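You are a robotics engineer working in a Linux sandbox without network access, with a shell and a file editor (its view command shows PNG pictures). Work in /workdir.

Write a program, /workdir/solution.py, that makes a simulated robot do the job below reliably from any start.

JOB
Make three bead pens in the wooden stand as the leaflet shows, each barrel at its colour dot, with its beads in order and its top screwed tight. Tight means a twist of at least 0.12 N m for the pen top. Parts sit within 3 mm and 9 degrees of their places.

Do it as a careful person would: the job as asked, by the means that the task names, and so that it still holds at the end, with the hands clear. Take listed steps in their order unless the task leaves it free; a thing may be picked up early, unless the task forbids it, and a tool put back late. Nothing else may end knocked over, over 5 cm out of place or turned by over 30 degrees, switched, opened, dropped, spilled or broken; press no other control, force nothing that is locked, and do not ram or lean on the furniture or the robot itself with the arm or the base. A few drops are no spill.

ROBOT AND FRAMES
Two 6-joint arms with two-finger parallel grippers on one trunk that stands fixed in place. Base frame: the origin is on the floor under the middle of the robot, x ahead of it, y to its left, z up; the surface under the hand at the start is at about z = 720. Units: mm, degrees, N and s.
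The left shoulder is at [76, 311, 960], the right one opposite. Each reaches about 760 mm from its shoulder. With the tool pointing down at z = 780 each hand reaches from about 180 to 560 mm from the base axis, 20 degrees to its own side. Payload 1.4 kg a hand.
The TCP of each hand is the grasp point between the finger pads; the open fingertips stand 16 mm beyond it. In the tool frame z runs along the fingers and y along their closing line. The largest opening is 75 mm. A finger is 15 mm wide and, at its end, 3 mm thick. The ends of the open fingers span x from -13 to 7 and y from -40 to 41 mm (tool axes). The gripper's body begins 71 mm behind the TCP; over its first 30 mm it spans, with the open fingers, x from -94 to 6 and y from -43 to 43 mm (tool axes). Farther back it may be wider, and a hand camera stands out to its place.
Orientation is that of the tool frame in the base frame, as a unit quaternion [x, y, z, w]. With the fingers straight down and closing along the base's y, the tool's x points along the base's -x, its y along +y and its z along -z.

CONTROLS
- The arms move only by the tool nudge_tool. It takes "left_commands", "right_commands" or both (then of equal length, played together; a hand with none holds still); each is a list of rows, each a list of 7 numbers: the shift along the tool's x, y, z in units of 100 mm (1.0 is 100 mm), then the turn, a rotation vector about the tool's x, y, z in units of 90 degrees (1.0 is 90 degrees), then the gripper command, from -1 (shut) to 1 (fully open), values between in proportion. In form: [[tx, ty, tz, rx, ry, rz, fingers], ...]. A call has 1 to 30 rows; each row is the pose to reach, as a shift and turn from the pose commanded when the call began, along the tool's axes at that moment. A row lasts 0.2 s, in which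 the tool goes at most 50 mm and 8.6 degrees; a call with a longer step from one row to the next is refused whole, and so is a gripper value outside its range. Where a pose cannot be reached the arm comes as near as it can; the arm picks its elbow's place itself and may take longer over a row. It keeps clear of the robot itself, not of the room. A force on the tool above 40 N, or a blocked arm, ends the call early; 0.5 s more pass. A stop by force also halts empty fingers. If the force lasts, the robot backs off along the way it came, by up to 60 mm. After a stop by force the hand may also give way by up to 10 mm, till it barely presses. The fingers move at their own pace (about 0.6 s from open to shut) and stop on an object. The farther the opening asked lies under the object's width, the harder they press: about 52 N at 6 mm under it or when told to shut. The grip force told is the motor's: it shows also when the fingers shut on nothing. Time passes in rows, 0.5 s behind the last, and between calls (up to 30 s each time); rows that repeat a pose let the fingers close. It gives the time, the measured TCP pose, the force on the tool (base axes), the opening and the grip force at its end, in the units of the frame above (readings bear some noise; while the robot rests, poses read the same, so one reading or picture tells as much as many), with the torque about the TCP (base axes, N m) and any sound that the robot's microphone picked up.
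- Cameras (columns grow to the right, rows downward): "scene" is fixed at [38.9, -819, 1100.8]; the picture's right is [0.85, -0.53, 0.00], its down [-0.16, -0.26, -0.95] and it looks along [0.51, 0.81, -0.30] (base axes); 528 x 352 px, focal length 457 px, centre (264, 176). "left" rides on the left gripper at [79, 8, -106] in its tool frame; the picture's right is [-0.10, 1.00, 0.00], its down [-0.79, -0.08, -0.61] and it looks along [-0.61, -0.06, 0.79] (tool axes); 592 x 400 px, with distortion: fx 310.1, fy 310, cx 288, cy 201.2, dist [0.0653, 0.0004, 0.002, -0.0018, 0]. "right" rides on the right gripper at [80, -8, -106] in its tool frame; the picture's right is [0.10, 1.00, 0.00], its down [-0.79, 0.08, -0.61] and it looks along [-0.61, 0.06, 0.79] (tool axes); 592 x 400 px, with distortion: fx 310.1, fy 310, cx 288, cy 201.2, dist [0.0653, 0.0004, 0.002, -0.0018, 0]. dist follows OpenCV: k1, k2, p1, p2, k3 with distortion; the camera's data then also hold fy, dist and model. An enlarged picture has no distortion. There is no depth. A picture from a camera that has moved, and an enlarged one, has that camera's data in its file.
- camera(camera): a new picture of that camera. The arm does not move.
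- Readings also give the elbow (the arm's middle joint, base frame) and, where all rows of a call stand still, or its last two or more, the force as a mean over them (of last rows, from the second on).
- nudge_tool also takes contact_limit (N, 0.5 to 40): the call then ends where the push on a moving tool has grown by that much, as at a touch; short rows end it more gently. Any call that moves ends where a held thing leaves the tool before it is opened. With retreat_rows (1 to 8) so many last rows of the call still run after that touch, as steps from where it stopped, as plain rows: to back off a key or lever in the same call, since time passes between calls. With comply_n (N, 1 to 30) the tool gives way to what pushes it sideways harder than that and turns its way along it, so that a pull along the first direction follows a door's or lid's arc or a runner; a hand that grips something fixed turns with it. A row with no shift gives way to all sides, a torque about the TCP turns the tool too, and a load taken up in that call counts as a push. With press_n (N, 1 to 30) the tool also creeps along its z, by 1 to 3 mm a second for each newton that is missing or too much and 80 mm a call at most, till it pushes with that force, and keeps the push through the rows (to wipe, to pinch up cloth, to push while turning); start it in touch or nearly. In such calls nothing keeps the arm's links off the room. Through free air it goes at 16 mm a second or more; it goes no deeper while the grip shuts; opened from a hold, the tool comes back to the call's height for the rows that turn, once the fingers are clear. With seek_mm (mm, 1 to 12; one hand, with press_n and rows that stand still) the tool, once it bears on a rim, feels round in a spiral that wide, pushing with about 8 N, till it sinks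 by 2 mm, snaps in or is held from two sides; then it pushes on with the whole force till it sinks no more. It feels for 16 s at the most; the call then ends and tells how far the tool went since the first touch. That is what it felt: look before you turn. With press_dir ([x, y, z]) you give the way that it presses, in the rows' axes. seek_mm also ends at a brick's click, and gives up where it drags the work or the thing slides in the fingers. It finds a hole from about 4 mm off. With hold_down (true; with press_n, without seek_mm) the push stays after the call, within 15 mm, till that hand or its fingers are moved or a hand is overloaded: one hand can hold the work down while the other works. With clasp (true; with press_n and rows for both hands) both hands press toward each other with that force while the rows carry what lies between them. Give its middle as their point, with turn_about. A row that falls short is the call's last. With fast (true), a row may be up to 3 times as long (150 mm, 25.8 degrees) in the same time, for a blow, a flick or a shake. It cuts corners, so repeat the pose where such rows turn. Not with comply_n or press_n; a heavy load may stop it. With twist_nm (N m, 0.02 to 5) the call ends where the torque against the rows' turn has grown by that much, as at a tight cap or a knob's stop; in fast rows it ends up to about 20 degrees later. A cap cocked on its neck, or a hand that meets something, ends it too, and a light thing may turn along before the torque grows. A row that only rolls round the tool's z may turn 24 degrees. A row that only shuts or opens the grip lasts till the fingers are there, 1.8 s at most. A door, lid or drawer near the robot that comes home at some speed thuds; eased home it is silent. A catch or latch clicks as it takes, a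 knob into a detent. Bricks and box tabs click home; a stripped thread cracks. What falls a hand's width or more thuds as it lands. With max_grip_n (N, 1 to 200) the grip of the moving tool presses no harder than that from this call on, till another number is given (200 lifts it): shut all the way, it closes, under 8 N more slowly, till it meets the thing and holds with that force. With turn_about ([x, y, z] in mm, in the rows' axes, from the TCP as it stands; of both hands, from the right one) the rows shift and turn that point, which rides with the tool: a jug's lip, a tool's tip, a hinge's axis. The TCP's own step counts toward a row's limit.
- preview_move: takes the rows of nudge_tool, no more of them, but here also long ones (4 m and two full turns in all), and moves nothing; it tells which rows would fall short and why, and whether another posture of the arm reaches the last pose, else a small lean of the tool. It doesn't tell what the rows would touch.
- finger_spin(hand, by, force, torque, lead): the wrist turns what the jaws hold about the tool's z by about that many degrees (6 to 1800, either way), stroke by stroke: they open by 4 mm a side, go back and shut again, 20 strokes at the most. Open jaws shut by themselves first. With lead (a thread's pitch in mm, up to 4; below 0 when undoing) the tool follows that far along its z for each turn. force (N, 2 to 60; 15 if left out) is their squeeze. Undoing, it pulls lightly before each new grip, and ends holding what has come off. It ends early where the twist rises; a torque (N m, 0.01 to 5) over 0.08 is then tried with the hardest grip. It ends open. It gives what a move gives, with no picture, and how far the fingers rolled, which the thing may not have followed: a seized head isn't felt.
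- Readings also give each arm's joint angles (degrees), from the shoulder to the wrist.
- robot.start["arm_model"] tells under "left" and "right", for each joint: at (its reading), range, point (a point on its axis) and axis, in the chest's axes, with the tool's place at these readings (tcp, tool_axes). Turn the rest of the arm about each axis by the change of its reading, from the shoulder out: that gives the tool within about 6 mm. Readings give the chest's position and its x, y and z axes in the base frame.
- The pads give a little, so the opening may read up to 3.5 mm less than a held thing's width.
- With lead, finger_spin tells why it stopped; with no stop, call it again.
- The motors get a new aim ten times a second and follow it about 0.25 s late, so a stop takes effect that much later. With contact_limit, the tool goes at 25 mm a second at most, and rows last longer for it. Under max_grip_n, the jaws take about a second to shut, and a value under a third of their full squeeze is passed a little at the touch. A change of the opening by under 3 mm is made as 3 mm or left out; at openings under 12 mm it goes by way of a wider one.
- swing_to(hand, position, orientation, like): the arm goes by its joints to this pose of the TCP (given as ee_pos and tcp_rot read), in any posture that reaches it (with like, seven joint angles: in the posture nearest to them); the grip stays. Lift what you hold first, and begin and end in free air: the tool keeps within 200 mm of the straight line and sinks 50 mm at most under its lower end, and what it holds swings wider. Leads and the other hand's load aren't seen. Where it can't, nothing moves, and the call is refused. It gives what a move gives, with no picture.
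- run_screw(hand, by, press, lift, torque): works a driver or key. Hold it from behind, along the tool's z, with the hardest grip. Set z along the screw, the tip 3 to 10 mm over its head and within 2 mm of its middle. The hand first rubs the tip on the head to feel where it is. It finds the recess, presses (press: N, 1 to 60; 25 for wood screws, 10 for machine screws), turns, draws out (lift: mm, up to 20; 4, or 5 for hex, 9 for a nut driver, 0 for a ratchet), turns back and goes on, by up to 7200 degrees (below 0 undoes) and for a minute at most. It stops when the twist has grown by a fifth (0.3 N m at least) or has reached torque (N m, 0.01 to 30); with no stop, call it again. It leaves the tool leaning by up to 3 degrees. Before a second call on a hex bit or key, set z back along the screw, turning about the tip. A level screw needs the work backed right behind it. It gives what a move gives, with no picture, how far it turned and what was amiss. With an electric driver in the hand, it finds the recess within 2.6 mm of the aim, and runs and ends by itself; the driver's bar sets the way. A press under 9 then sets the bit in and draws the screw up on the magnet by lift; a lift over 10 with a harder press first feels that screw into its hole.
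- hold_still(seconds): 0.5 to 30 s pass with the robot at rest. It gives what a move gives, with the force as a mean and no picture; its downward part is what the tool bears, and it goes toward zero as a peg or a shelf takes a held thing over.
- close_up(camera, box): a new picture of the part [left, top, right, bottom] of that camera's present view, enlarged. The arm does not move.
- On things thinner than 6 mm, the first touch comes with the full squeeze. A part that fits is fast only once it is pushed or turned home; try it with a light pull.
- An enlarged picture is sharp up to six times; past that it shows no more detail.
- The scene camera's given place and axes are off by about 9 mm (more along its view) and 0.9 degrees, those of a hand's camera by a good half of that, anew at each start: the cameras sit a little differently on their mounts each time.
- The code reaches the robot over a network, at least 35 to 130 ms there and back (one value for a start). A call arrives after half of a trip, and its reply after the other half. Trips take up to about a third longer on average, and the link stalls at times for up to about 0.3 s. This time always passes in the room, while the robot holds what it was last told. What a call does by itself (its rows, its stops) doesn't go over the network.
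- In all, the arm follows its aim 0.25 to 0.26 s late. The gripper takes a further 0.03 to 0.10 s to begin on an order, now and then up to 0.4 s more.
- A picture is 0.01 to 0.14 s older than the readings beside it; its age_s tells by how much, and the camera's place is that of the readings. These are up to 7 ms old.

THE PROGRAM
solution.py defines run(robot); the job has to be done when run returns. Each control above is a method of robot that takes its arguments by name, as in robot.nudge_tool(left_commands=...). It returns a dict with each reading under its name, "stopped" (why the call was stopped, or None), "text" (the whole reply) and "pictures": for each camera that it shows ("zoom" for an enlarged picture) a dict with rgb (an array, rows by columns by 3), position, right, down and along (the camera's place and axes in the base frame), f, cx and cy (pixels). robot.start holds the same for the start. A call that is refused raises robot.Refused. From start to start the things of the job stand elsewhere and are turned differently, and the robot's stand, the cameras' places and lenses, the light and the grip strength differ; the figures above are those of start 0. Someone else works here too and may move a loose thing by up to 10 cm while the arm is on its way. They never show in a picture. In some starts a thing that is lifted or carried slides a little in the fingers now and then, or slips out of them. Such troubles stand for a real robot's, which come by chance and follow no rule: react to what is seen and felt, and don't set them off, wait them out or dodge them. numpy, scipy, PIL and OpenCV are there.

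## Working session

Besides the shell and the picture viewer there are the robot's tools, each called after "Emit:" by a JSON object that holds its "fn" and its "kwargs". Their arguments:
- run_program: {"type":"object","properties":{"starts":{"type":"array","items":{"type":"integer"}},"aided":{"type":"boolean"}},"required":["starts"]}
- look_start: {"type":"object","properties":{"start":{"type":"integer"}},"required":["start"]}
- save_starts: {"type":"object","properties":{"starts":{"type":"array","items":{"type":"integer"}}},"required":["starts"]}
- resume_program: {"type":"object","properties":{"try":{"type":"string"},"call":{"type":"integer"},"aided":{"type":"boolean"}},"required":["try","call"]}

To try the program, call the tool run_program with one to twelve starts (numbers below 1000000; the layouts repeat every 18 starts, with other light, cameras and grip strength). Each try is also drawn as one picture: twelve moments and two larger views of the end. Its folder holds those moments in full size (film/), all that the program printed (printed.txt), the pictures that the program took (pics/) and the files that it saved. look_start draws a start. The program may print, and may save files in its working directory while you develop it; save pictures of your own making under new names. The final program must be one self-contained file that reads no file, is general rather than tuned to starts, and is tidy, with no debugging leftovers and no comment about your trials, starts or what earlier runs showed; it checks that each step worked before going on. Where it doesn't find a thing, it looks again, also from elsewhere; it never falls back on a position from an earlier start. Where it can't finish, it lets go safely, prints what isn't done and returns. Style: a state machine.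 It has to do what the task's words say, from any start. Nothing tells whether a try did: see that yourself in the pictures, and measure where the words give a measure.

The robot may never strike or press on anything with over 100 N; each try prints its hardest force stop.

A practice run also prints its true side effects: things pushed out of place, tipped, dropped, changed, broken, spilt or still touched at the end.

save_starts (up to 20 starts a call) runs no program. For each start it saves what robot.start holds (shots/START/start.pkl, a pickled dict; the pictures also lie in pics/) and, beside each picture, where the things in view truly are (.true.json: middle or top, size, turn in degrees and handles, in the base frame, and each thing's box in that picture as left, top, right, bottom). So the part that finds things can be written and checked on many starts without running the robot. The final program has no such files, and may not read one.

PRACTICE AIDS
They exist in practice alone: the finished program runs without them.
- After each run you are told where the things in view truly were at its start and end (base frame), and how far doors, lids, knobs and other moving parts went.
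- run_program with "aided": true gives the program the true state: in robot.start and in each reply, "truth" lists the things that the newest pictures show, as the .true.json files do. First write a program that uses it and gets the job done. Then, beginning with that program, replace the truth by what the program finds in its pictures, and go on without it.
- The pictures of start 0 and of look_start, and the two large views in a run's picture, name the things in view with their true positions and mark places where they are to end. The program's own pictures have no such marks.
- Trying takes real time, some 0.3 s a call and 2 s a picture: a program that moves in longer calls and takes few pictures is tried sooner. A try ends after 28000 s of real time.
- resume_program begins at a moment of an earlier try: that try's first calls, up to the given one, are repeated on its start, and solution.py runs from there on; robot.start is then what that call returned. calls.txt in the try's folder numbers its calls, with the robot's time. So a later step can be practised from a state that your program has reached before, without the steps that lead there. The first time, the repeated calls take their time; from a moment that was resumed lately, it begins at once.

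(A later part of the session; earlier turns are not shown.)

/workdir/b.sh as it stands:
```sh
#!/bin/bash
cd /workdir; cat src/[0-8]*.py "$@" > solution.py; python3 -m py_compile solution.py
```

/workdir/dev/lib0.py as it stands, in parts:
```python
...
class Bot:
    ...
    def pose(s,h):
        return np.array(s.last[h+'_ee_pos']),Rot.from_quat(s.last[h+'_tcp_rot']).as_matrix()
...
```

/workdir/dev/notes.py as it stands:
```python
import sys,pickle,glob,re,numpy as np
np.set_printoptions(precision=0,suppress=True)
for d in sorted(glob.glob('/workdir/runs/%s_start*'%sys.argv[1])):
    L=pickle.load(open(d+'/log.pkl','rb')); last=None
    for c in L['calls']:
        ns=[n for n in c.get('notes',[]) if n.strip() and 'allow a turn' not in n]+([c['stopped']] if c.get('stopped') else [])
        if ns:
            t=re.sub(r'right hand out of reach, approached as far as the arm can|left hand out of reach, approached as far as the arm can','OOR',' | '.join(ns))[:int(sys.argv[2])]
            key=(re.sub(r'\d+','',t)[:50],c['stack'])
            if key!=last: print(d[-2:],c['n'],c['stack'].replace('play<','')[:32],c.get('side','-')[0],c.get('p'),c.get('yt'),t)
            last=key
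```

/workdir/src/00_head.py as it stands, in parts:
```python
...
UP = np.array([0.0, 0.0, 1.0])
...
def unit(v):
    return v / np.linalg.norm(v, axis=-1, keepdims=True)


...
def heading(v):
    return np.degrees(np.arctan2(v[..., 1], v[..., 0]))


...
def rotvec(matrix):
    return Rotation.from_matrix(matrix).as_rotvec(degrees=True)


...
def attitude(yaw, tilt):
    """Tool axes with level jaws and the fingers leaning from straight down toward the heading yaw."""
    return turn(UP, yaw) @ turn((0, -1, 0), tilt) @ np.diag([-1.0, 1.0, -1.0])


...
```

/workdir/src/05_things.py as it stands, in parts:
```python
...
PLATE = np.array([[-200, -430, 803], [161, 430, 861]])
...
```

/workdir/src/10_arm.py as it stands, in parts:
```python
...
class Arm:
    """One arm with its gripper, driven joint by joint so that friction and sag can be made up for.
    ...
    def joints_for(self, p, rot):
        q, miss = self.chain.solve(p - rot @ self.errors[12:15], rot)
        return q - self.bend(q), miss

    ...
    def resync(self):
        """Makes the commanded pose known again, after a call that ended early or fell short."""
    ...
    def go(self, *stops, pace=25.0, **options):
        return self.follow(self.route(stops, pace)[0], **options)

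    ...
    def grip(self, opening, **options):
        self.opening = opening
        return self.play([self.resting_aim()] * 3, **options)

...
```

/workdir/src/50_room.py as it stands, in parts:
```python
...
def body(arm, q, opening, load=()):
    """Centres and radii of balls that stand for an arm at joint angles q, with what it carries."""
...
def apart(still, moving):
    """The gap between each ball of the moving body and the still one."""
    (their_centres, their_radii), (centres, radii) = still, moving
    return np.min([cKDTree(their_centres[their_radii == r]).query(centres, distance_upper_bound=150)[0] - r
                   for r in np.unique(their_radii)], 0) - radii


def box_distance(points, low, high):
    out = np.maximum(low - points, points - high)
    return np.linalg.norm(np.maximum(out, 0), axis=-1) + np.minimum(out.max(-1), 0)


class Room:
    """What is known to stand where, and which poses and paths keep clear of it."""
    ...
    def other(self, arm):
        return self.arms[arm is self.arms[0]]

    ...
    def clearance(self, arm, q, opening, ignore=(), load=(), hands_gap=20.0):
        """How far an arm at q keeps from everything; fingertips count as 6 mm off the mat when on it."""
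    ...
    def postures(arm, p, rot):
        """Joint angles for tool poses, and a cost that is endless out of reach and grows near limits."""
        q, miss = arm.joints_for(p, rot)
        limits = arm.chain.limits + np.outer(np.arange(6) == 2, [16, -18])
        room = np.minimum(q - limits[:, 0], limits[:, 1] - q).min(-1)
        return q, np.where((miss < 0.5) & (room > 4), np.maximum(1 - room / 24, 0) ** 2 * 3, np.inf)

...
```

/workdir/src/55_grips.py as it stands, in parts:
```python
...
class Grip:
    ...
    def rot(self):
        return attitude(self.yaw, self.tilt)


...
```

```bash
cd /workdir/dev; python3 notes.py 035 170 | cut -c1-260 | head -120
```

```text
36 474 grip<thread<place<run r [ 509. -120.  884.] [32. 18.] heard: thud
36 475 follow<go<shift<thread r [ 498. -127.  911.] [32. 19.] heard: thud
36 678 follow<travel<set_down<move r [ 412. -101.  807.] [30. 25.] OOR: row 12 (row 12: the arm would meet the other arm; short by 19.0 mm and 0.0 degrees)
36 682 follow<go<shift<recover r [ 415. -100.  809.] [30. 24.] OOR: row 3 (row 3: the arm would meet the other arm; short by 5.0 mm and 0.0 degrees)
36 684 follow<travel<set_down<move r [ 415. -100.  806.] [30. 24.] OOR: row 1 (row 1: the arm would meet the other arm; short by 18.0 mm and 0.0 degrees)
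36 688 follow<go<shift<recover r [ 414. -100.  804.] [30. 24.] OOR: row 1 (row 1: the arm would meet the other arm; short by 5.0 mm and 0.0 degrees)
36 690 follow<travel<set_down<move r [ 414. -100.  804.] [30. 24.] OOR: row 1 (row 1: the arm would meet the other arm; short by 22.0 mm and 1.0 degrees)
36 694 follow<go<shift<recover r [ 413. -101.  804.] [30. 23.] OOR: row 1 (row 1: the arm would meet the other arm; short by 4.0 mm and 0.0 degrees)
36 696 follow<travel<set_down<move r [ 413. -101.  804.] [30. 23.] OOR: row 1 (row 1: the arm would meet the other arm; short by 21.0 mm and 1.0 degrees)
36 700 follow<go<shift<recover r [ 413. -101.  808.] [30. 23.] OOR: row 2 (row 2: the arm would meet the other arm; short by 4.0 mm and 0.0 degrees)
36 702 follow<travel<set_down<move r [ 413. -101.  808.] [30. 23.] OOR: row 1 (row 1: the arm would meet the other arm; short by 24.0 mm and 1.0 degrees)
38 852 dip<<genexpr><touch_down<straddl l [234.  83. 740.] [  0. -11.] OOR: row 2 (row 2: the arm would meet the robot's body; short by 4.0 mm and 1.0 degrees)
38 868 dip<sink<touch_down<straddle l [239.  78. 744.] [  0. -10.] OOR: row 2 (row 2: the arm would meet the robot's body; short by 4.0 mm and 1.0 degrees)
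39 293 follow<travel<face<study r [ 231. -311.  872.] [-1.  5.] OOR: row 18 (row 18: the arm would meet the robot's body; short by 17.0 mm and 6.0 degrees)
39 1126 trim<settle<hover<straddle r [ 193. -415.  744.] [-21. -20.] OOR: row 4 (row 4: the arm would meet the robot's body; short by 10.0 mm and 2.0 degrees)
39 1128 dip<sink<touch_down<straddle r [ 194. -416.  745.] [-21. -20.] OOR: row 4 (row 4: the arm would meet the robot's body; short by 5.0 mm and 1.0 degrees)
39 1143 trim<settle<hover<straddle r [ 188. -412.  745.] [-21. -19.] OOR: row 4 (row 4: the arm would meet the robot's body; short by 7.0 mm and 1.0 degrees)
39 1145 dip<sink<touch_down<straddle r [ 188. -412.  745.] [-21. -20.] OOR: row 4 (row 4: the arm would meet the robot's body; short by 4.0 mm and 1.0 degrees)
39 1153 follow<go<hover<straddle r [ 185. -410.  745.] [-21. -19.] OOR: row 3 (row 3: the arm would meet the robot's body; short by 5.0 mm and 0.0 degrees)
39 1155 trim<settle<hover<straddle r [ 185. -410.  745.] [-21. -19.] OOR: row 4 (row 4: the arm would meet the robot's body; short by 11.0 mm and 3.0 degrees)
39 1157 dip<sink<touch_down<straddle r [ 185. -410.  745.] [-21. -19.] OOR: row 3 (row 3: the arm would meet the robot's body; short by 3.0 mm and 1.0 degrees)
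41 768 grip<thread<place<run r [414.  62. 883.] [56. 23.] heard: thud
41 886 follow<travel<find_top<tighten r [424. -43. 910.] [-1. 18.] OOR: row 21 (row 21: the arm would meet the other arm; short by 6.0 mm and 7.0 degrees)
41 946 follow<pivot<stroke<tighten r [408. -11. 896.] [-4. 10.] OOR: row 8 (row 8: the arm would meet the other arm; short by 1.0 mm and 6.0 degrees)
41 1008 trim<settle<stroke<tighten r [409. -11. 893.] [-10.  10.] OOR: row 3 (row 3: the arm would meet the other arm; short by 3.0 mm and 6.0 degrees)
41 1010 follow<pivot<stroke<tighten r [410. -10. 892.] [ 7. 11.] OOR: row 6 (row 6: the arm would meet the other arm; short by 4.0 mm and 10.0 degrees)
41 1015 trim<settle<stroke<tighten r [405. -10. 891.] [-23.   9.] OOR: row 1 (row 1: the arm would meet the other arm; short by 3.0 mm and 7.0 degrees)
41 1017 follow<pivot<stroke<tighten r [407.  -8. 891.] [-23.   9.] OOR: row 1 (row 1: the arm would meet the other arm; short by 3.0 mm and 7.0 degrees)
41 1022 trim<settle<stroke<tighten r [411. -11. 871.] [-27.  10.] OOR: row 1 (row 1: the arm would meet the other arm; short by 6.0 mm and 7.0 degrees)
41 1024 follow<pivot<stroke<tighten r [412. -10. 871.] [-27.  10.] OOR: row 1 (row 1: the arm would meet the other arm; short by 5.0 mm and 7.0 degrees)
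41 1061 trim<settle<stroke<tighten r [410. -13. 877.] [9. 9.] OOR: row 6 (row 6: the arm would meet the other arm; short by 14.0 mm and 2.0 degrees)
41 1063 follow<pivot<stroke<tighten r [410.  -9. 877.] [-8.  9.] OOR: row 7 (row 7: the arm would meet the other arm; short by 11.0 mm and 10.0 degrees)
41 1085 trim<settle<stroke<tighten r [409.  -5. 887.] [-34.   9.] OOR: row 1 (row 1: the arm would meet the other arm; short by 2.0 mm and 7.0 degrees)
41 1087 follow<pivot<stroke<tighten r [408.  -5. 887.] [-34.   9.] OOR: row 1 (row 1: the arm would meet the other arm; short by 1.0 mm and 7.0 degrees)
41 1092 trim<settle<stroke<tighten r [413.  -4. 887.] [-35.  10.] OOR: row 1 (row 1: the arm would meet the other arm; short by 0.0 mm and 7.0 degrees)
41 1094 follow<pivot<stroke<tighten r [411.  -7. 887.] [-35.  10.] OOR: row 1 (row 1: the arm would meet the other arm; short by 1.0 mm and 7.0 degrees)
41 1099 trim<settle<stroke<tighten r [416.  -8. 882.] [-36.  10.] OOR: row 1 (row 1: the arm would meet the other arm; short by 2.0 mm and 5.0 degrees)
41 1101 follow<pivot<stroke<tighten r [414.  -8. 882.] [-35.  10.] OOR: row 1 (row 1: the arm would meet the other arm; short by 1.0 mm and 6.0 degrees)
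41 1168 trim<settle<stroke<tighten r [414. -12. 875.] [9. 9.] OOR: row 6 (row 6: the arm would meet the other arm; short by 10.0 mm and 1.0 degrees)
41 1170 follow<pivot<stroke<tighten r [412. -10. 877.] [-5. 10.] OOR: row 6 (row 6: the arm would meet the other arm; short by 2.0 mm and 4.0 degrees) | the left forearm leant on something, up to 5 N
44 307 follow<travel<thread<place l [241. 271. 852.] [-9.  5.] OOR: row 5 (row 5: the arm would meet the robot's body; short by 10.0 mm and 0.0 degrees)
45 649 dip<sink<touch_down<set_down l [437.  23. 749.] [-51.  24.] OOR: row 2 (row 2: the arm would meet the other arm; short by 4.0 mm and 0.0 degrees)
45 679 follow<go<set_down<move l [444.  19. 774.] [-51.  25.] OOR: row 3 (row 3: the arm would meet the other arm; short by 9.0 mm and 0.0 degrees)
45 681 dip<sink<touch_down<set_down l [445.  19. 773.] [-51.  25.] OOR: row 4 (row 4: the arm would meet the other arm; short by 4.0 mm and 0.0 degrees)
45 715 follow<go<set_down<move l [439.  20. 767.] [-52.  25.] OOR: row 3 (row 3: the arm would meet the other arm; short by 4.0 mm and 0.0 degrees)
45 717 dip<sink<touch_down<set_down l [438.  21. 765.] [-52.  25.] OOR: row 3 (row 3: the arm would meet the other arm; short by 4.0 mm and 0.0 degrees)
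45 749 follow<go<set_down<move l [438.  23. 765.] [-51.  24.] OOR: row 3 (row 3: the arm would meet the other arm; short by 5.0 mm and 0.0 degrees)
45 751 dip<sink<touch_down<set_down l [439.  22. 765.] [-51.  25.] OOR: row 3 (row 3: the arm would meet the other arm; short by 4.0 mm and 0.0 degrees)
47 350 trim<settle<hover<straddle r [ 208. -181.  744.] [  0. -20.] OOR: row 1 (row 1: the arm would meet the robot's body; short by 5.0 mm and 1.0 degrees)
49 728 trim<settle<hover<straddle r [210. 189. 753.] [103.  46.] OOR: row 2 (row 2: the arm would meet the robot's body; short by 26.0 mm and 4.0 degrees)
49 745 follow<go<hover<straddle r [212. 165. 746.] [103.  45.] OOR: row 1 (row 1: the arm would meet the robot's body; short by 5.0 mm and 1.0 degrees)
49 747 trim<settle<hover<straddle r [212. 165. 746.] [103.  45.] OOR: row 1 (row 1: the arm would meet the robot's body; short by 12.0 mm and 2.0 degrees)
49 751 dip<sink<touch_down<straddle r [212. 166. 744.] [103.  45.] OOR: row 2 (row 2: the arm would meet the robot's body; short by 3.0 mm and 0.0 degrees)
49 755 follow<go<hover<straddle r [212. 168. 746.] [103.  45.] OOR: row 1 (row 1: the arm would meet the robot's body; short by 9.0 mm and 1.0 degrees)
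49 757 trim<settle<hover<straddle r [212. 168. 746.] [103.  45.] OOR: row 1 (row 1: the arm would meet the robot's body; short by 22.0 mm and 4.0 degrees)
49 761 dip<sink<touch_down<straddle r [212. 168. 744.] [103.  45.] OOR: row 2 (row 2: the arm would meet the robot's body; short by 4.0 mm and 0.0 degrees)
49 778 follow<travel<reach_for<fetch r [202. 177. 798.] [104.  44.] OOR: row 14 (row 14: the arm would meet the robot's body; short by 15.0 mm and 0.0 degrees)
49 782 follow<go<straddle<take r [206. 183. 772.] [104.  45.] OOR: row 2 (row 2: the arm would meet the robot's body; short by 7.0 mm and 0.0 degrees)
49 785 trim<settle<hover<straddle r [208. 189. 753.] [104.  46.] OOR: row 4 (row 4: the arm would meet the robot's body; short by 19.0 mm and 3.0 degrees)
49 787 dip<sink<touch_down<straddle r [208. 189. 754.] [104.  46.] OOR: row 1 (row 1: the arm would meet the robot's body; short by 10.0 mm and 1.0 degrees)
49 796 trim<settle<hover<straddle r [211. 181. 754.] [103.  47.] OOR: row 4 (row 4: the arm would meet the robot's body; short by 12.0 mm and 2.0 degrees)
49 798 dip<sink<touch_down<straddle r [211. 181. 754.] [103.  47.] OOR: row 2 (row 2: the arm would meet the robot's body; short by 4.0 mm and 0.0 degrees)
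49 806 trim<settle<hover<straddle r [211. 163. 753.] [103.  47.] OOR: row 4 (row 4: the arm would meet the robot's body; short by 5.0 mm and 1.0 degrees)
49 818 dip<sink<touch_down<straddle r [206. 167. 752.] [105.  48.] OOR: row 2 (row 2: the arm would meet the robot's body; short by 3.0 mm and 0.0 degrees)
49 822 follow<go<shift<straddle r [206. 167. 754.] [105.  48.] OOR: row 1 (row 1: the arm would meet the robot's body; short by 4.0 mm and 1.0 degrees)
49 824 follow<travel<park<study r [205. 166. 753.] [105.  48.] OOR: row 1 (row 1: the arm would meet the robot's body; short by 16.0 mm and 1.0 degrees)
49 850 follow<travel<reach_for<fetch r [203. 177. 798.] [104.  44.] OOR: row 14 (row 14: the arm would meet the robot's body; short by 19.0 mm and 0.0 degrees)
49 854 follow<go<straddle<take r [206. 177. 774.] [104.  44.] OOR: row 1 (row 1: the arm would meet the robot's body; short by 7.0 mm and 1.0 degrees)
49 856 follow<go<hover<straddle r [209. 182. 762.] [103.  45.] OOR: row 3 (row 3: the arm would meet the robot's body; short by 5.0 mm and 0.0 degrees)
49 858 trim<settle<hover<straddle r [210. 182. 762.] [103.  45.] OOR: row 1 (row 1: the arm would meet the robot's body; short by 18.0 mm and 2.0 degrees)
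49 860 dip<sink<touch_down<straddle r [209. 182. 762.] [103.  45.] OOR: row 1 (row 1: the arm would meet the robot's body; short by 4.0 mm and 0.0 degrees)
49 868 follow<go<hover<straddle r [210. 183. 763.] [103.  45.] OOR: row 1 (row 1: the arm would meet the robot's body; short by 7.0 mm and 1.0 degrees)
49 870 trim<settle<hover<straddle r [210. 183. 763.] [103.  45.] OOR: row 1 (row 1: the arm would meet the robot's body; short by 19.0 mm and 2.0 degrees)
49 872 dip<sink<touch_down<straddle r [210. 183. 762.] [103.  45.] OOR: row 1 (row 1: the arm would meet the robot's body; short by 6.0 mm and 1.0 degrees)
49 880 follow<go<hover<straddle r [210. 183. 763.] [103.  45.] OOR: row 1 (row 1: the arm would meet the robot's body; short by 15.0 mm and 2.0 degrees)
49 882 trim<settle<hover<straddle r [210. 183. 763.] [103.  45.] OOR: row 1 (row 1: the arm would meet the robot's body; short by 27.0 mm and 3.0 degrees)
49 884 dip<sink<touch_down<straddle r [210. 183. 763.] [103.  45.] OOR: row 1 (row 1: the arm would meet the robot's body; short by 8.0 mm and 1.0 degrees)
49 892 follow<go<hover<straddle r [210. 183. 763.] [103.  45.] OOR: row 1 (row 1: the arm would meet the robot's body; short by 12.0 mm and 1.0 degrees)
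49 894 trim<settle<hover<straddle r [210. 184. 763.] [103.  45.] OOR: row 1 (row 1: the arm would meet the robot's body; short by 33.0 mm and 5.0 degrees)
49 896 dip<sink<touch_down<straddle r [210. 184. 762.] [103.  45.] OOR: row 1 (row 1: the arm would meet the robot's body; short by 8.0 mm and 1.0 degrees)
49 917 follow<travel<reach_for<fetch r [204. 180. 791.] [104.  44.] OOR: row 14 (row 14: the arm would meet the robot's body; short by 7.0 mm and 0.0 degrees)
49 921 follow<go<straddle<take r [207. 179. 774.] [104.  45.] OOR: row 2 (row 2: the arm would meet the robot's body; short by 6.0 mm and 0.0 degrees)
49 924 trim<settle<hover<straddle r [212. 187. 750.] [103.  45.] OOR: row 1 (row 1: the arm would meet the robot's body; short by 29.0 mm and 4.0 degrees)
49 931 follow<go<hover<straddle r [210. 182. 746.] [103.  46.] OOR: row 3 (row 3: the arm would meet the robot's body; short by 5.0 mm and 0.0 degrees)
49 933 trim<settle<hover<straddle r [210. 181. 745.] [103.  46.] OOR: row 1 (row 1: the arm would meet the robot's body; short by 3.0 mm and 1.0 degrees)
49 936 dip<sink<touch_down<straddle r [210. 181. 745.] [103.  46.] OOR: row 2 (row 2: the arm would meet the robot's body; short by 4.0 mm and 0.0 degrees)
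49 942 follow<go<hover<straddle r [211. 181. 746.] [103.  46.] OOR: row 1 (row 1: the arm would meet the robot's body; short by 6.0 mm and 1.0 degrees)
49 944 trim<settle<hover<straddle r [211. 181. 746.] [103.  46.] OOR: row 1 (row 1: the arm would meet the robot's body; short by 18.0 mm and 3.0 degrees)
49 946 dip<sink<touch_down<straddle r [210. 181. 745.] [103.  46.] OOR: row 2 (row 2: the arm would meet the robot's body; short by 3.0 mm and 0.0 degrees)
49 953 follow<go<hover<straddle r [210. 179. 745.] [103.  46.] OOR: row 2 (row 2: the arm would meet the robot's body; short by 6.0 mm and 1.0 degrees)
49 955 trim<settle<hover<straddle r [210. 179. 745.] [103.  46.] OOR: row 1 (row 1: the arm would meet the robot's body; short by 22.0 mm and 4.0 degrees)
49 957 dip<sink<touch_down<straddle r [210. 179. 745.] [103.  46.] OOR: row 1 (row 1: the arm would meet the robot's body; short by 4.0 mm and 0.0 degrees)
52 801 follow<pivot<stroke<tighten r [ 493. -109.  884.] [35. 15.] OOR: row 4 (row 4: the arm would meet the other arm; short by 7.0 mm and 8.0 degrees)
52 806 trim<settle<stroke<tighten r [ 492. -110.  887.] [38. 15.] OOR: row 4 (row 4: the arm would meet the other arm; short by 7.0 mm and 1.0 degrees)
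52 808 follow<pivot<stroke<tighten r [ 492. -110.  885.] [31. 15.] OOR: row 5 (row 5: the arm would meet the other arm; short by 0.0 mm and 5.0 degrees)
52 814 trim<settle<stroke<tighten r [ 491. -112.  883.] [38. 15.] OOR: row 4 (row 4: the arm would meet the other arm; short by 6.0 mm and 1.0 degrees)
52 816 follow<pivot<stroke<tighten r [ 491. -111.  885.] [36. 14.] OOR: row 4 (row 4: the arm would meet the other arm; short by 6.0 mm and 4.0 degrees)
52 827 trim<settle<stroke<tighten r [ 493. -110.  886.] [38. 15.] OOR: row 4 (row 4: the arm would meet the other arm; short by 7.0 mm and 0.0 degrees)
52 829 follow<pivot<stroke<tighten r [ 493. -110.  886.] [36. 15.] OOR: row 4 (row 4: the arm would meet the other arm; short by 3.0 mm and 4.0 degrees)
52 834 trim<settle<stroke<tighten r [ 493. -111.  885.] [38. 15.] OOR: row 4 (row 4: the arm would meet the other arm; short by 7.0 mm and 1.0 degrees)
52 836 follow<pivot<stroke<tighten r [ 493. -110.  885.] [33. 15.] OOR: row 5 (row 5: the arm would meet the other arm; short by 1.0 mm and 7.0 degrees)
52 850 trim<settle<stroke<tighten r [ 491. -111.  883.] [39. 14.] OOR: row 1 (row 1: the arm would meet the other arm; short by 7.0 mm and 1.0 degrees)
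52 852 follow<pivot<stroke<tighten r [ 490. -111.  883.] [30. 14.] OOR: row 5 (row 5: the arm would meet the other arm; short by 0.0 mm and 3.0 degrees)
52 862 trim<settle<stroke<tighten r [ 494. -110.  889.] [40. 16.] OOR: row 4 (row 4: the arm would meet the other arm; short by 3.0 mm and 0.0 degrees)
52 864 follow<pivot<stroke<tighten r [ 493. -110.  889.] [40. 16.] OOR: row 1 (row 1: the arm would meet the other arm; short by 5.0 mm and 1.0 degrees)
52 869 trim<settle<stroke<tighten r [ 492. -110.  887.] [39. 15.] OOR: row 4 (row 4: the arm would meet the other arm; short by 23.0 mm and 3.0 degrees)
52 871 follow<pivot<stroke<tighten r [ 491. -111.  885.] [39. 15.] OOR: row 3 (row 3: the arm would meet the other arm; short by 7.0 mm and 6.0 degrees)
52 889 trim<settle<stroke<tighten r [ 492. -111.  886.] [40. 15.] OOR: row 4 (row 4: the arm would meet the other arm; short by 11.0 mm and 2.0 degrees)
52 891 follow<pivot<stroke<tighten r [ 491. -111.  886.] [39. 15.] OOR: row 3 (row 3: the arm would meet the other arm; short by 8.0 mm and 6.0 degrees)
52 896 trim<settle<stroke<tighten r [ 492. -110.  882.] [39. 14.] OOR: row 4 (row 4: the arm would meet the other arm; short by 15.0 mm and 2.0 degrees)
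52 898 follow<pivot<stroke<tighten r [ 492. -110.  883.] [35. 14.] OOR: row 4 (row 4: the arm would meet the other arm; short by 4.0 mm and 3.0 degrees)
52 904 trim<settle<stroke<tighten r [ 494. -110.  887.] [39. 15.] OOR: row 4 (row 4: the arm would meet the other arm; short by 5.0 mm and 1.0 degrees)
52 906 follow<pivot<stroke<tighten r [ 493. -110.  885.] [39. 15.] OOR: row 3 (row 3: the arm would meet the other arm; short by 4.0 mm and 3.0 degrees)
52 936 trim<settle<stroke<tighten r [ 491. -110.  881.] [40. 14.] OOR: row 4 (row 4: the arm would meet the other arm; short by 14.0 mm and 1.0 degrees)
52 938 follow<pivot<stroke<tighten r [ 492. -110.  882.] [36. 14.] OOR: row 3 (row 3: the arm would meet the other arm; short by 3.0 mm and 2.0 degrees)
52 944 trim<settle<stroke<tighten r [ 495. -111.  888.] [39. 16.] OOR: row 4 (row 4: the arm would meet the other arm; short by 6.0 mm and 1.0 degrees)
52 946 follow<pivot<stroke<tighten r [ 495. -109.  884.] [40. 15.] OOR: row 3 (row 3: the arm would meet the other arm; short by 4.0 mm and 4.0 degrees)
52 965 trim<settle<stroke<tighten r [ 493. -109.  886.] [40. 15.] OOR: row 4 (row 4: the arm would meet the other arm; short by 19.0 mm and 3.0 degrees)
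52 967 follow<pivot<stroke<tighten r [ 495. -109.  888.] [33. 15.] OOR: row 4 (row 4: the arm would meet the other arm; short by 0.0 mm and 5.0 degrees)
52 978 trim<settle<stroke<tighten r [ 493. -110.  884.] [36. 15.] OOR: row 5 (row 5: the arm would meet the other arm; short by 6.0 mm and 1.0 degrees)
```

```bash
cd /workdir; cat > dev/p1.py <<'EOF'

def rows_to(arm, p, rot, opening=24):
    p0, rot0 = arm.chain.pose(arm.aim)
    return np.c_[(np.atleast_2d(p) - p0) @ rot0 / 100, rotvec(rot0.T @ rot.reshape(-1,3,3)) / 90, np.full(len(np.atleast_2d(p)), 2*opening/75-1)].tolist()
def run(robot):
    L,R=Arm(robot,'left'),Arm(robot,'right')
    L.resync(); R.resync()
    import time
    def pv(**k):
        t=time.time()
        try: r=robot.preview_move(**k); print('%.2f'%(time.time()-t),{a:b for a,b in r.items() if a not in('pictures','text')}, '\n  TEXT', r['text'])
        except robot.Refused as e: print('REFUSED',e)
    pv(right_commands=rows_to(R,np.array([210,180,745.]),attitude(103,45)))
    pv(right_commands=rows_to(R,np.array([260,180,745.]),attitude(103,45)))
    P=np.array([[x,180,745.] for x in range(270,170,-10)])
    pv(right_commands=rows_to(R,P,attitude(np.full(len(P),103.),45)))
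    pv(right_commands=rows_to(R,P[::-1],attitude(np.full(len(P),103.),45)))
    P=np.array([[x,-181,740.] for x in range(290,170,-10)])
    pv(right_commands=rows_to(R,P,attitude(np.full(len(P),0.),-20)))
    yaws=np.arange(90,-50,-10.)
    H=np.tile([405,0,790.],(len(yaws),1))
    pv(left_commands=rows_to(L,H,attitude(np.full(len(yaws),0.),71),10),right_commands=rows_to(R,np.tile([410,0,885.],(len(yaws),1)),attitude(yaws,10)))
    pv(right_commands=rows_to(R,np.array([300,-180,600.]),attitude(0,0)))
EOF
./b.sh dev/hooks.py dev/p1.py
```

```text
(no output)
```

Emit:
{"fn": "run_program", "kwargs": {"starts": [0]}}

```text
start 0: the program ran to its end; ended at 3 s after 9 calls; force stops 0; side effects: none; picture: runs/036_start0/film.png
truly, at the start (base frame, mm): pen barrel middle [595.0, -370.0, 796.0], turned -90.0 degrees; round bead middle [465.0, 195.0, 733.0], turned -90.0 degrees; faceted bead middle [428.0, -328.0, 733.0], turned 148.0 degrees; flat bead middle [405.0, 250.0, 730.0], turned -90.0 degrees; round bead middle [540.0, 159.0, 733.0], turned -65.0 degrees; pen barrel middle [595.0, -270.0, 796.0], turned -90.0 degrees; round bead middle [375.0, -276.0, 733.0], turned -122.0 degrees; flat bead middle [427.0, 107.0, 730.0], turned 34.0 degrees; round bead middle [575.0, 245.0, 733.0], turned -3.0 degrees; faceted bead middle [488.0, 84.0, 733.0], turned -115.0 degrees; pen barrel middle [595.0, -320.0, 796.0], turned -90.0 degrees; faceted bead middle [434.0, 198.0, 733.0], turned -176.0 degrees; round bead middle [525.0, 195.0, 733.0], turned -90.0 degrees; round bead middle [442.0, -445.0, 733.0], turned -83.0 degrees; flat bead middle [473.0, 233.0, 730.0], turned 78.0 degrees; pen top middle [435.0, 0.0, 733.0], turned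 177.0 degrees
truly, at the end (base frame, mm): pen barrel middle [595.0, -370.0, 796.0], turned -90.0 degrees; round bead middle [465.0, 195.0, 733.0], turned -90.0 degrees; faceted bead middle [428.0, -328.0, 733.0], turned 148.0 degrees; flat bead middle [405.0, 250.0, 730.0], turned -90.0 degrees; round bead middle [540.0, 159.0, 733.0], turned -65.0 degrees; pen barrel middle [595.0, -270.0, 796.0], turned -90.0 degrees; round bead middle [375.0, -276.0, 733.0], turned -122.0 degrees; flat bead middle [427.0, 107.0, 730.0], turned 34.0 degrees; round bead middle [575.0, 245.0, 733.0], turned -3.0 degrees; faceted bead middle [488.0, 84.0, 733.0], turned -115.0 degrees; pen barrel middle [595.0, -320.0, 796.0], turned -90.0 degrees; faceted bead middle [434.0, 198.0, 733.0], turned -176.0 degrees; round bead middle [525.0, 195.0, 733.0], turned -90.0 degrees; round bead middle [442.0, -445.0, 733.0], turned -83.0 degrees; flat bead middle [473.0, 233.0, 730.0], turned 78.0 degrees; pen top middle [435.0, 0.0, 733.0], turned 177.0 degrees
0.15 {'stopped': None, 'right hand would fall short': "row 1 (row 1: the arm would meet the robot's body; short by 57.0 mm and 15.0 degrees; no clear posture reaches the last pose from here; it does with the tool turned by [-5.0, 21.0, 21.0] degrees about the base axes)"} 
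  TEXT right hand would fall short: row 1 (row 1: the arm would meet the robot's body; short by 57.0 mm and 15.0 degrees; no clear posture reaches the last pose from here; it does with the tool turned by [-5.0, 21.0, 21.0] degrees about the base axes)
0.13 {'stopped': None, 'every row is in reach': ''} 
  TEXT every row is in reach
0.17 {'stopped': None, 'right hand would fall short': "row 6, 7, 8, 9, 10 (row 6: the arm would meet the robot's body; short by 12.0 mm and 0.0 degrees; no clear posture reaches the last pose from here)"} 
  TEXT right hand would fall short: row 6, 7, 8, 9, 10 (row 6: the arm would meet the robot's body; short by 12.0 mm and 0.0 degrees; no clear posture reaches the last pose from here)
0.22 {'stopped': None, 'right hand would fall short': "row 1, 2, 3, 4, 5, 6, 7, 8 (row 1: the arm would meet the robot's body; short by 134.0 mm and 37.0 degrees; another posture of the arm reaches the last pose)"} 
  TEXT right hand would fall short: row 1, 2, 3, 4, 5, 6, 7, 8 (row 1: the arm would meet the robot's body; short by 134.0 mm and 37.0 degrees; another posture of the arm reaches the last pose)
0.12 {'stopped': None, 'every row is in reach': ''} 
  TEXT every row is in reach
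0.21 {'stopped': None, 'every row is in reach': ''} 
  TEXT every row is in reach
0.12 {'stopped': None, 'every row is in reach': ''} 
  TEXT every row is in reach
```

```bash
cd /workdir; cat > dev/p1.py <<'EOF'
import re
def rows_to(arm, p, rot, opening=22):
    p0, rot0 = arm.chain.pose(arm.aim)
    return np.c_[(p - p0) @ rot0 / 100, rotvec(rot0.T @ rot) / 90, np.full(len(p), 2*opening/75-1)].tolist()
def run(robot):
    L,R=Arm(robot,'left'),Arm(robot,'right')
    for a in (L,R): a.errors[:]=0; a.resync()
    rng=np.random.default_rng(int(np.sum(robot.start['pictures']['left']['rgb'][::7,::7]))%100000)
    room=Room([L,R]); out=[]
    def probe(arm,gap,p,rot,kind):
        q,cost=room.postures(arm,p,rot)
        if not np.isfinite(cost): return False
        g=gap(q)
        if not 28<g<50: return False
        qs=arm.joints_for(p+np.eye(3)*2,rot)[0]; grad=np.array([gap(x) for x in qs])-g
        d=unit(-unit(grad)+0.5*unit(rng.normal(size=3)))
        P=p+np.arange(28)[:,None]*2.2*d
        Q,c=room.postures(arm,P,rot)
        if not np.isfinite(c).all(): return False
        pre=p-60*d+ (0 if kind=='arm' else np.array([60,0,0]))
        r=robot.preview_move(**{arm.side+'_commands':rows_to(arm,np.vstack([pre,P]),np.tile(rot,(29,1,1)))})
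        o=room.other(arm)
        out.append(dict(kind=kind,side=arm.side,Q=Q,P=P,rot=rot,text=r['text'],oq=o.q.copy(),oaim=o.aim.copy(),ow=o.width,w=arm.width))
        return True
    for a in (L,R): a.grip(22)
    for arm in (R,L):
        o=room.other(arm); o.go((np.array([255,410*o.sign,960.]),20*o.sign,5))
        arm.go((np.array([360,150*arm.sign,900.]),-20*arm.sign,10))
        def gap(q):
            c,r=body(arm,q,22); return (box_distance(c,*PLATE)-r).min()
        n=0
        while n<130:
            p=np.array([rng.uniform(160,340),arm.sign*rng.uniform(-230,480),rng.choice([rng.uniform(730,760),rng.uniform(730,930)])])
            n+=probe(arm,gap,p,attitude(heading(p-arm.chain.base)+rng.uniform(-100,100),rng.uniform(-35,60)),'plate')
    print(len(out))
    for k in range(7):
        holder,turner=(L,R) if k<4 else (R,L)
        turner.go((np.array([255,410*turner.sign,960.]),20*turner.sign,5))
        while True:
            at=np.array([rng.uniform(365,565),rng.uniform(-130,130),900.]); yaw=-holder.sign*rng.uniform(-30,100)
            q,cost=room.postures(holder,at,attitude(yaw,71))
            if np.isfinite(cost) and room.clearance(holder,q,22)>20: break
        holder.go((at+30*UP,yaw,71)); holder.go((at,yaw,71),opening=10)
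        turner.go((np.array([330,260*turner.sign,1000.]),-30*turner.sign,10))
        still=body(holder,holder.q,holder.width)
        gap=lambda q: apart(still,body(turner,q,turner.width)).min()
        n=tries=0
        while n<70 and tries<2500:
            tries+=1
            p=at+np.array([0,0,120.])+rng.normal(size=3)*(25 if n%3 else 70)
            n+=probe(turner,gap,p,attitude(rng.uniform(-130,130),rng.uniform(0,60)),'arm')
        print(k,at,yaw,n,tries)
        turner.go((np.array([255,410*turner.sign,960.]),20*turner.sign,5))
        holder.go((at+50*UP,yaw,60)); holder.go((np.array([255,410*holder.sign,960.]),20*holder.sign,5),opening=22)
        pickle.dump((robot.start['arm_model'],robot.start['chest position'],robot.start['chest axes'],out),open('probe.pkl','wb'))
EOF
./b.sh dev/hooks.py dev/p1.py
```

```text
(no output)
```

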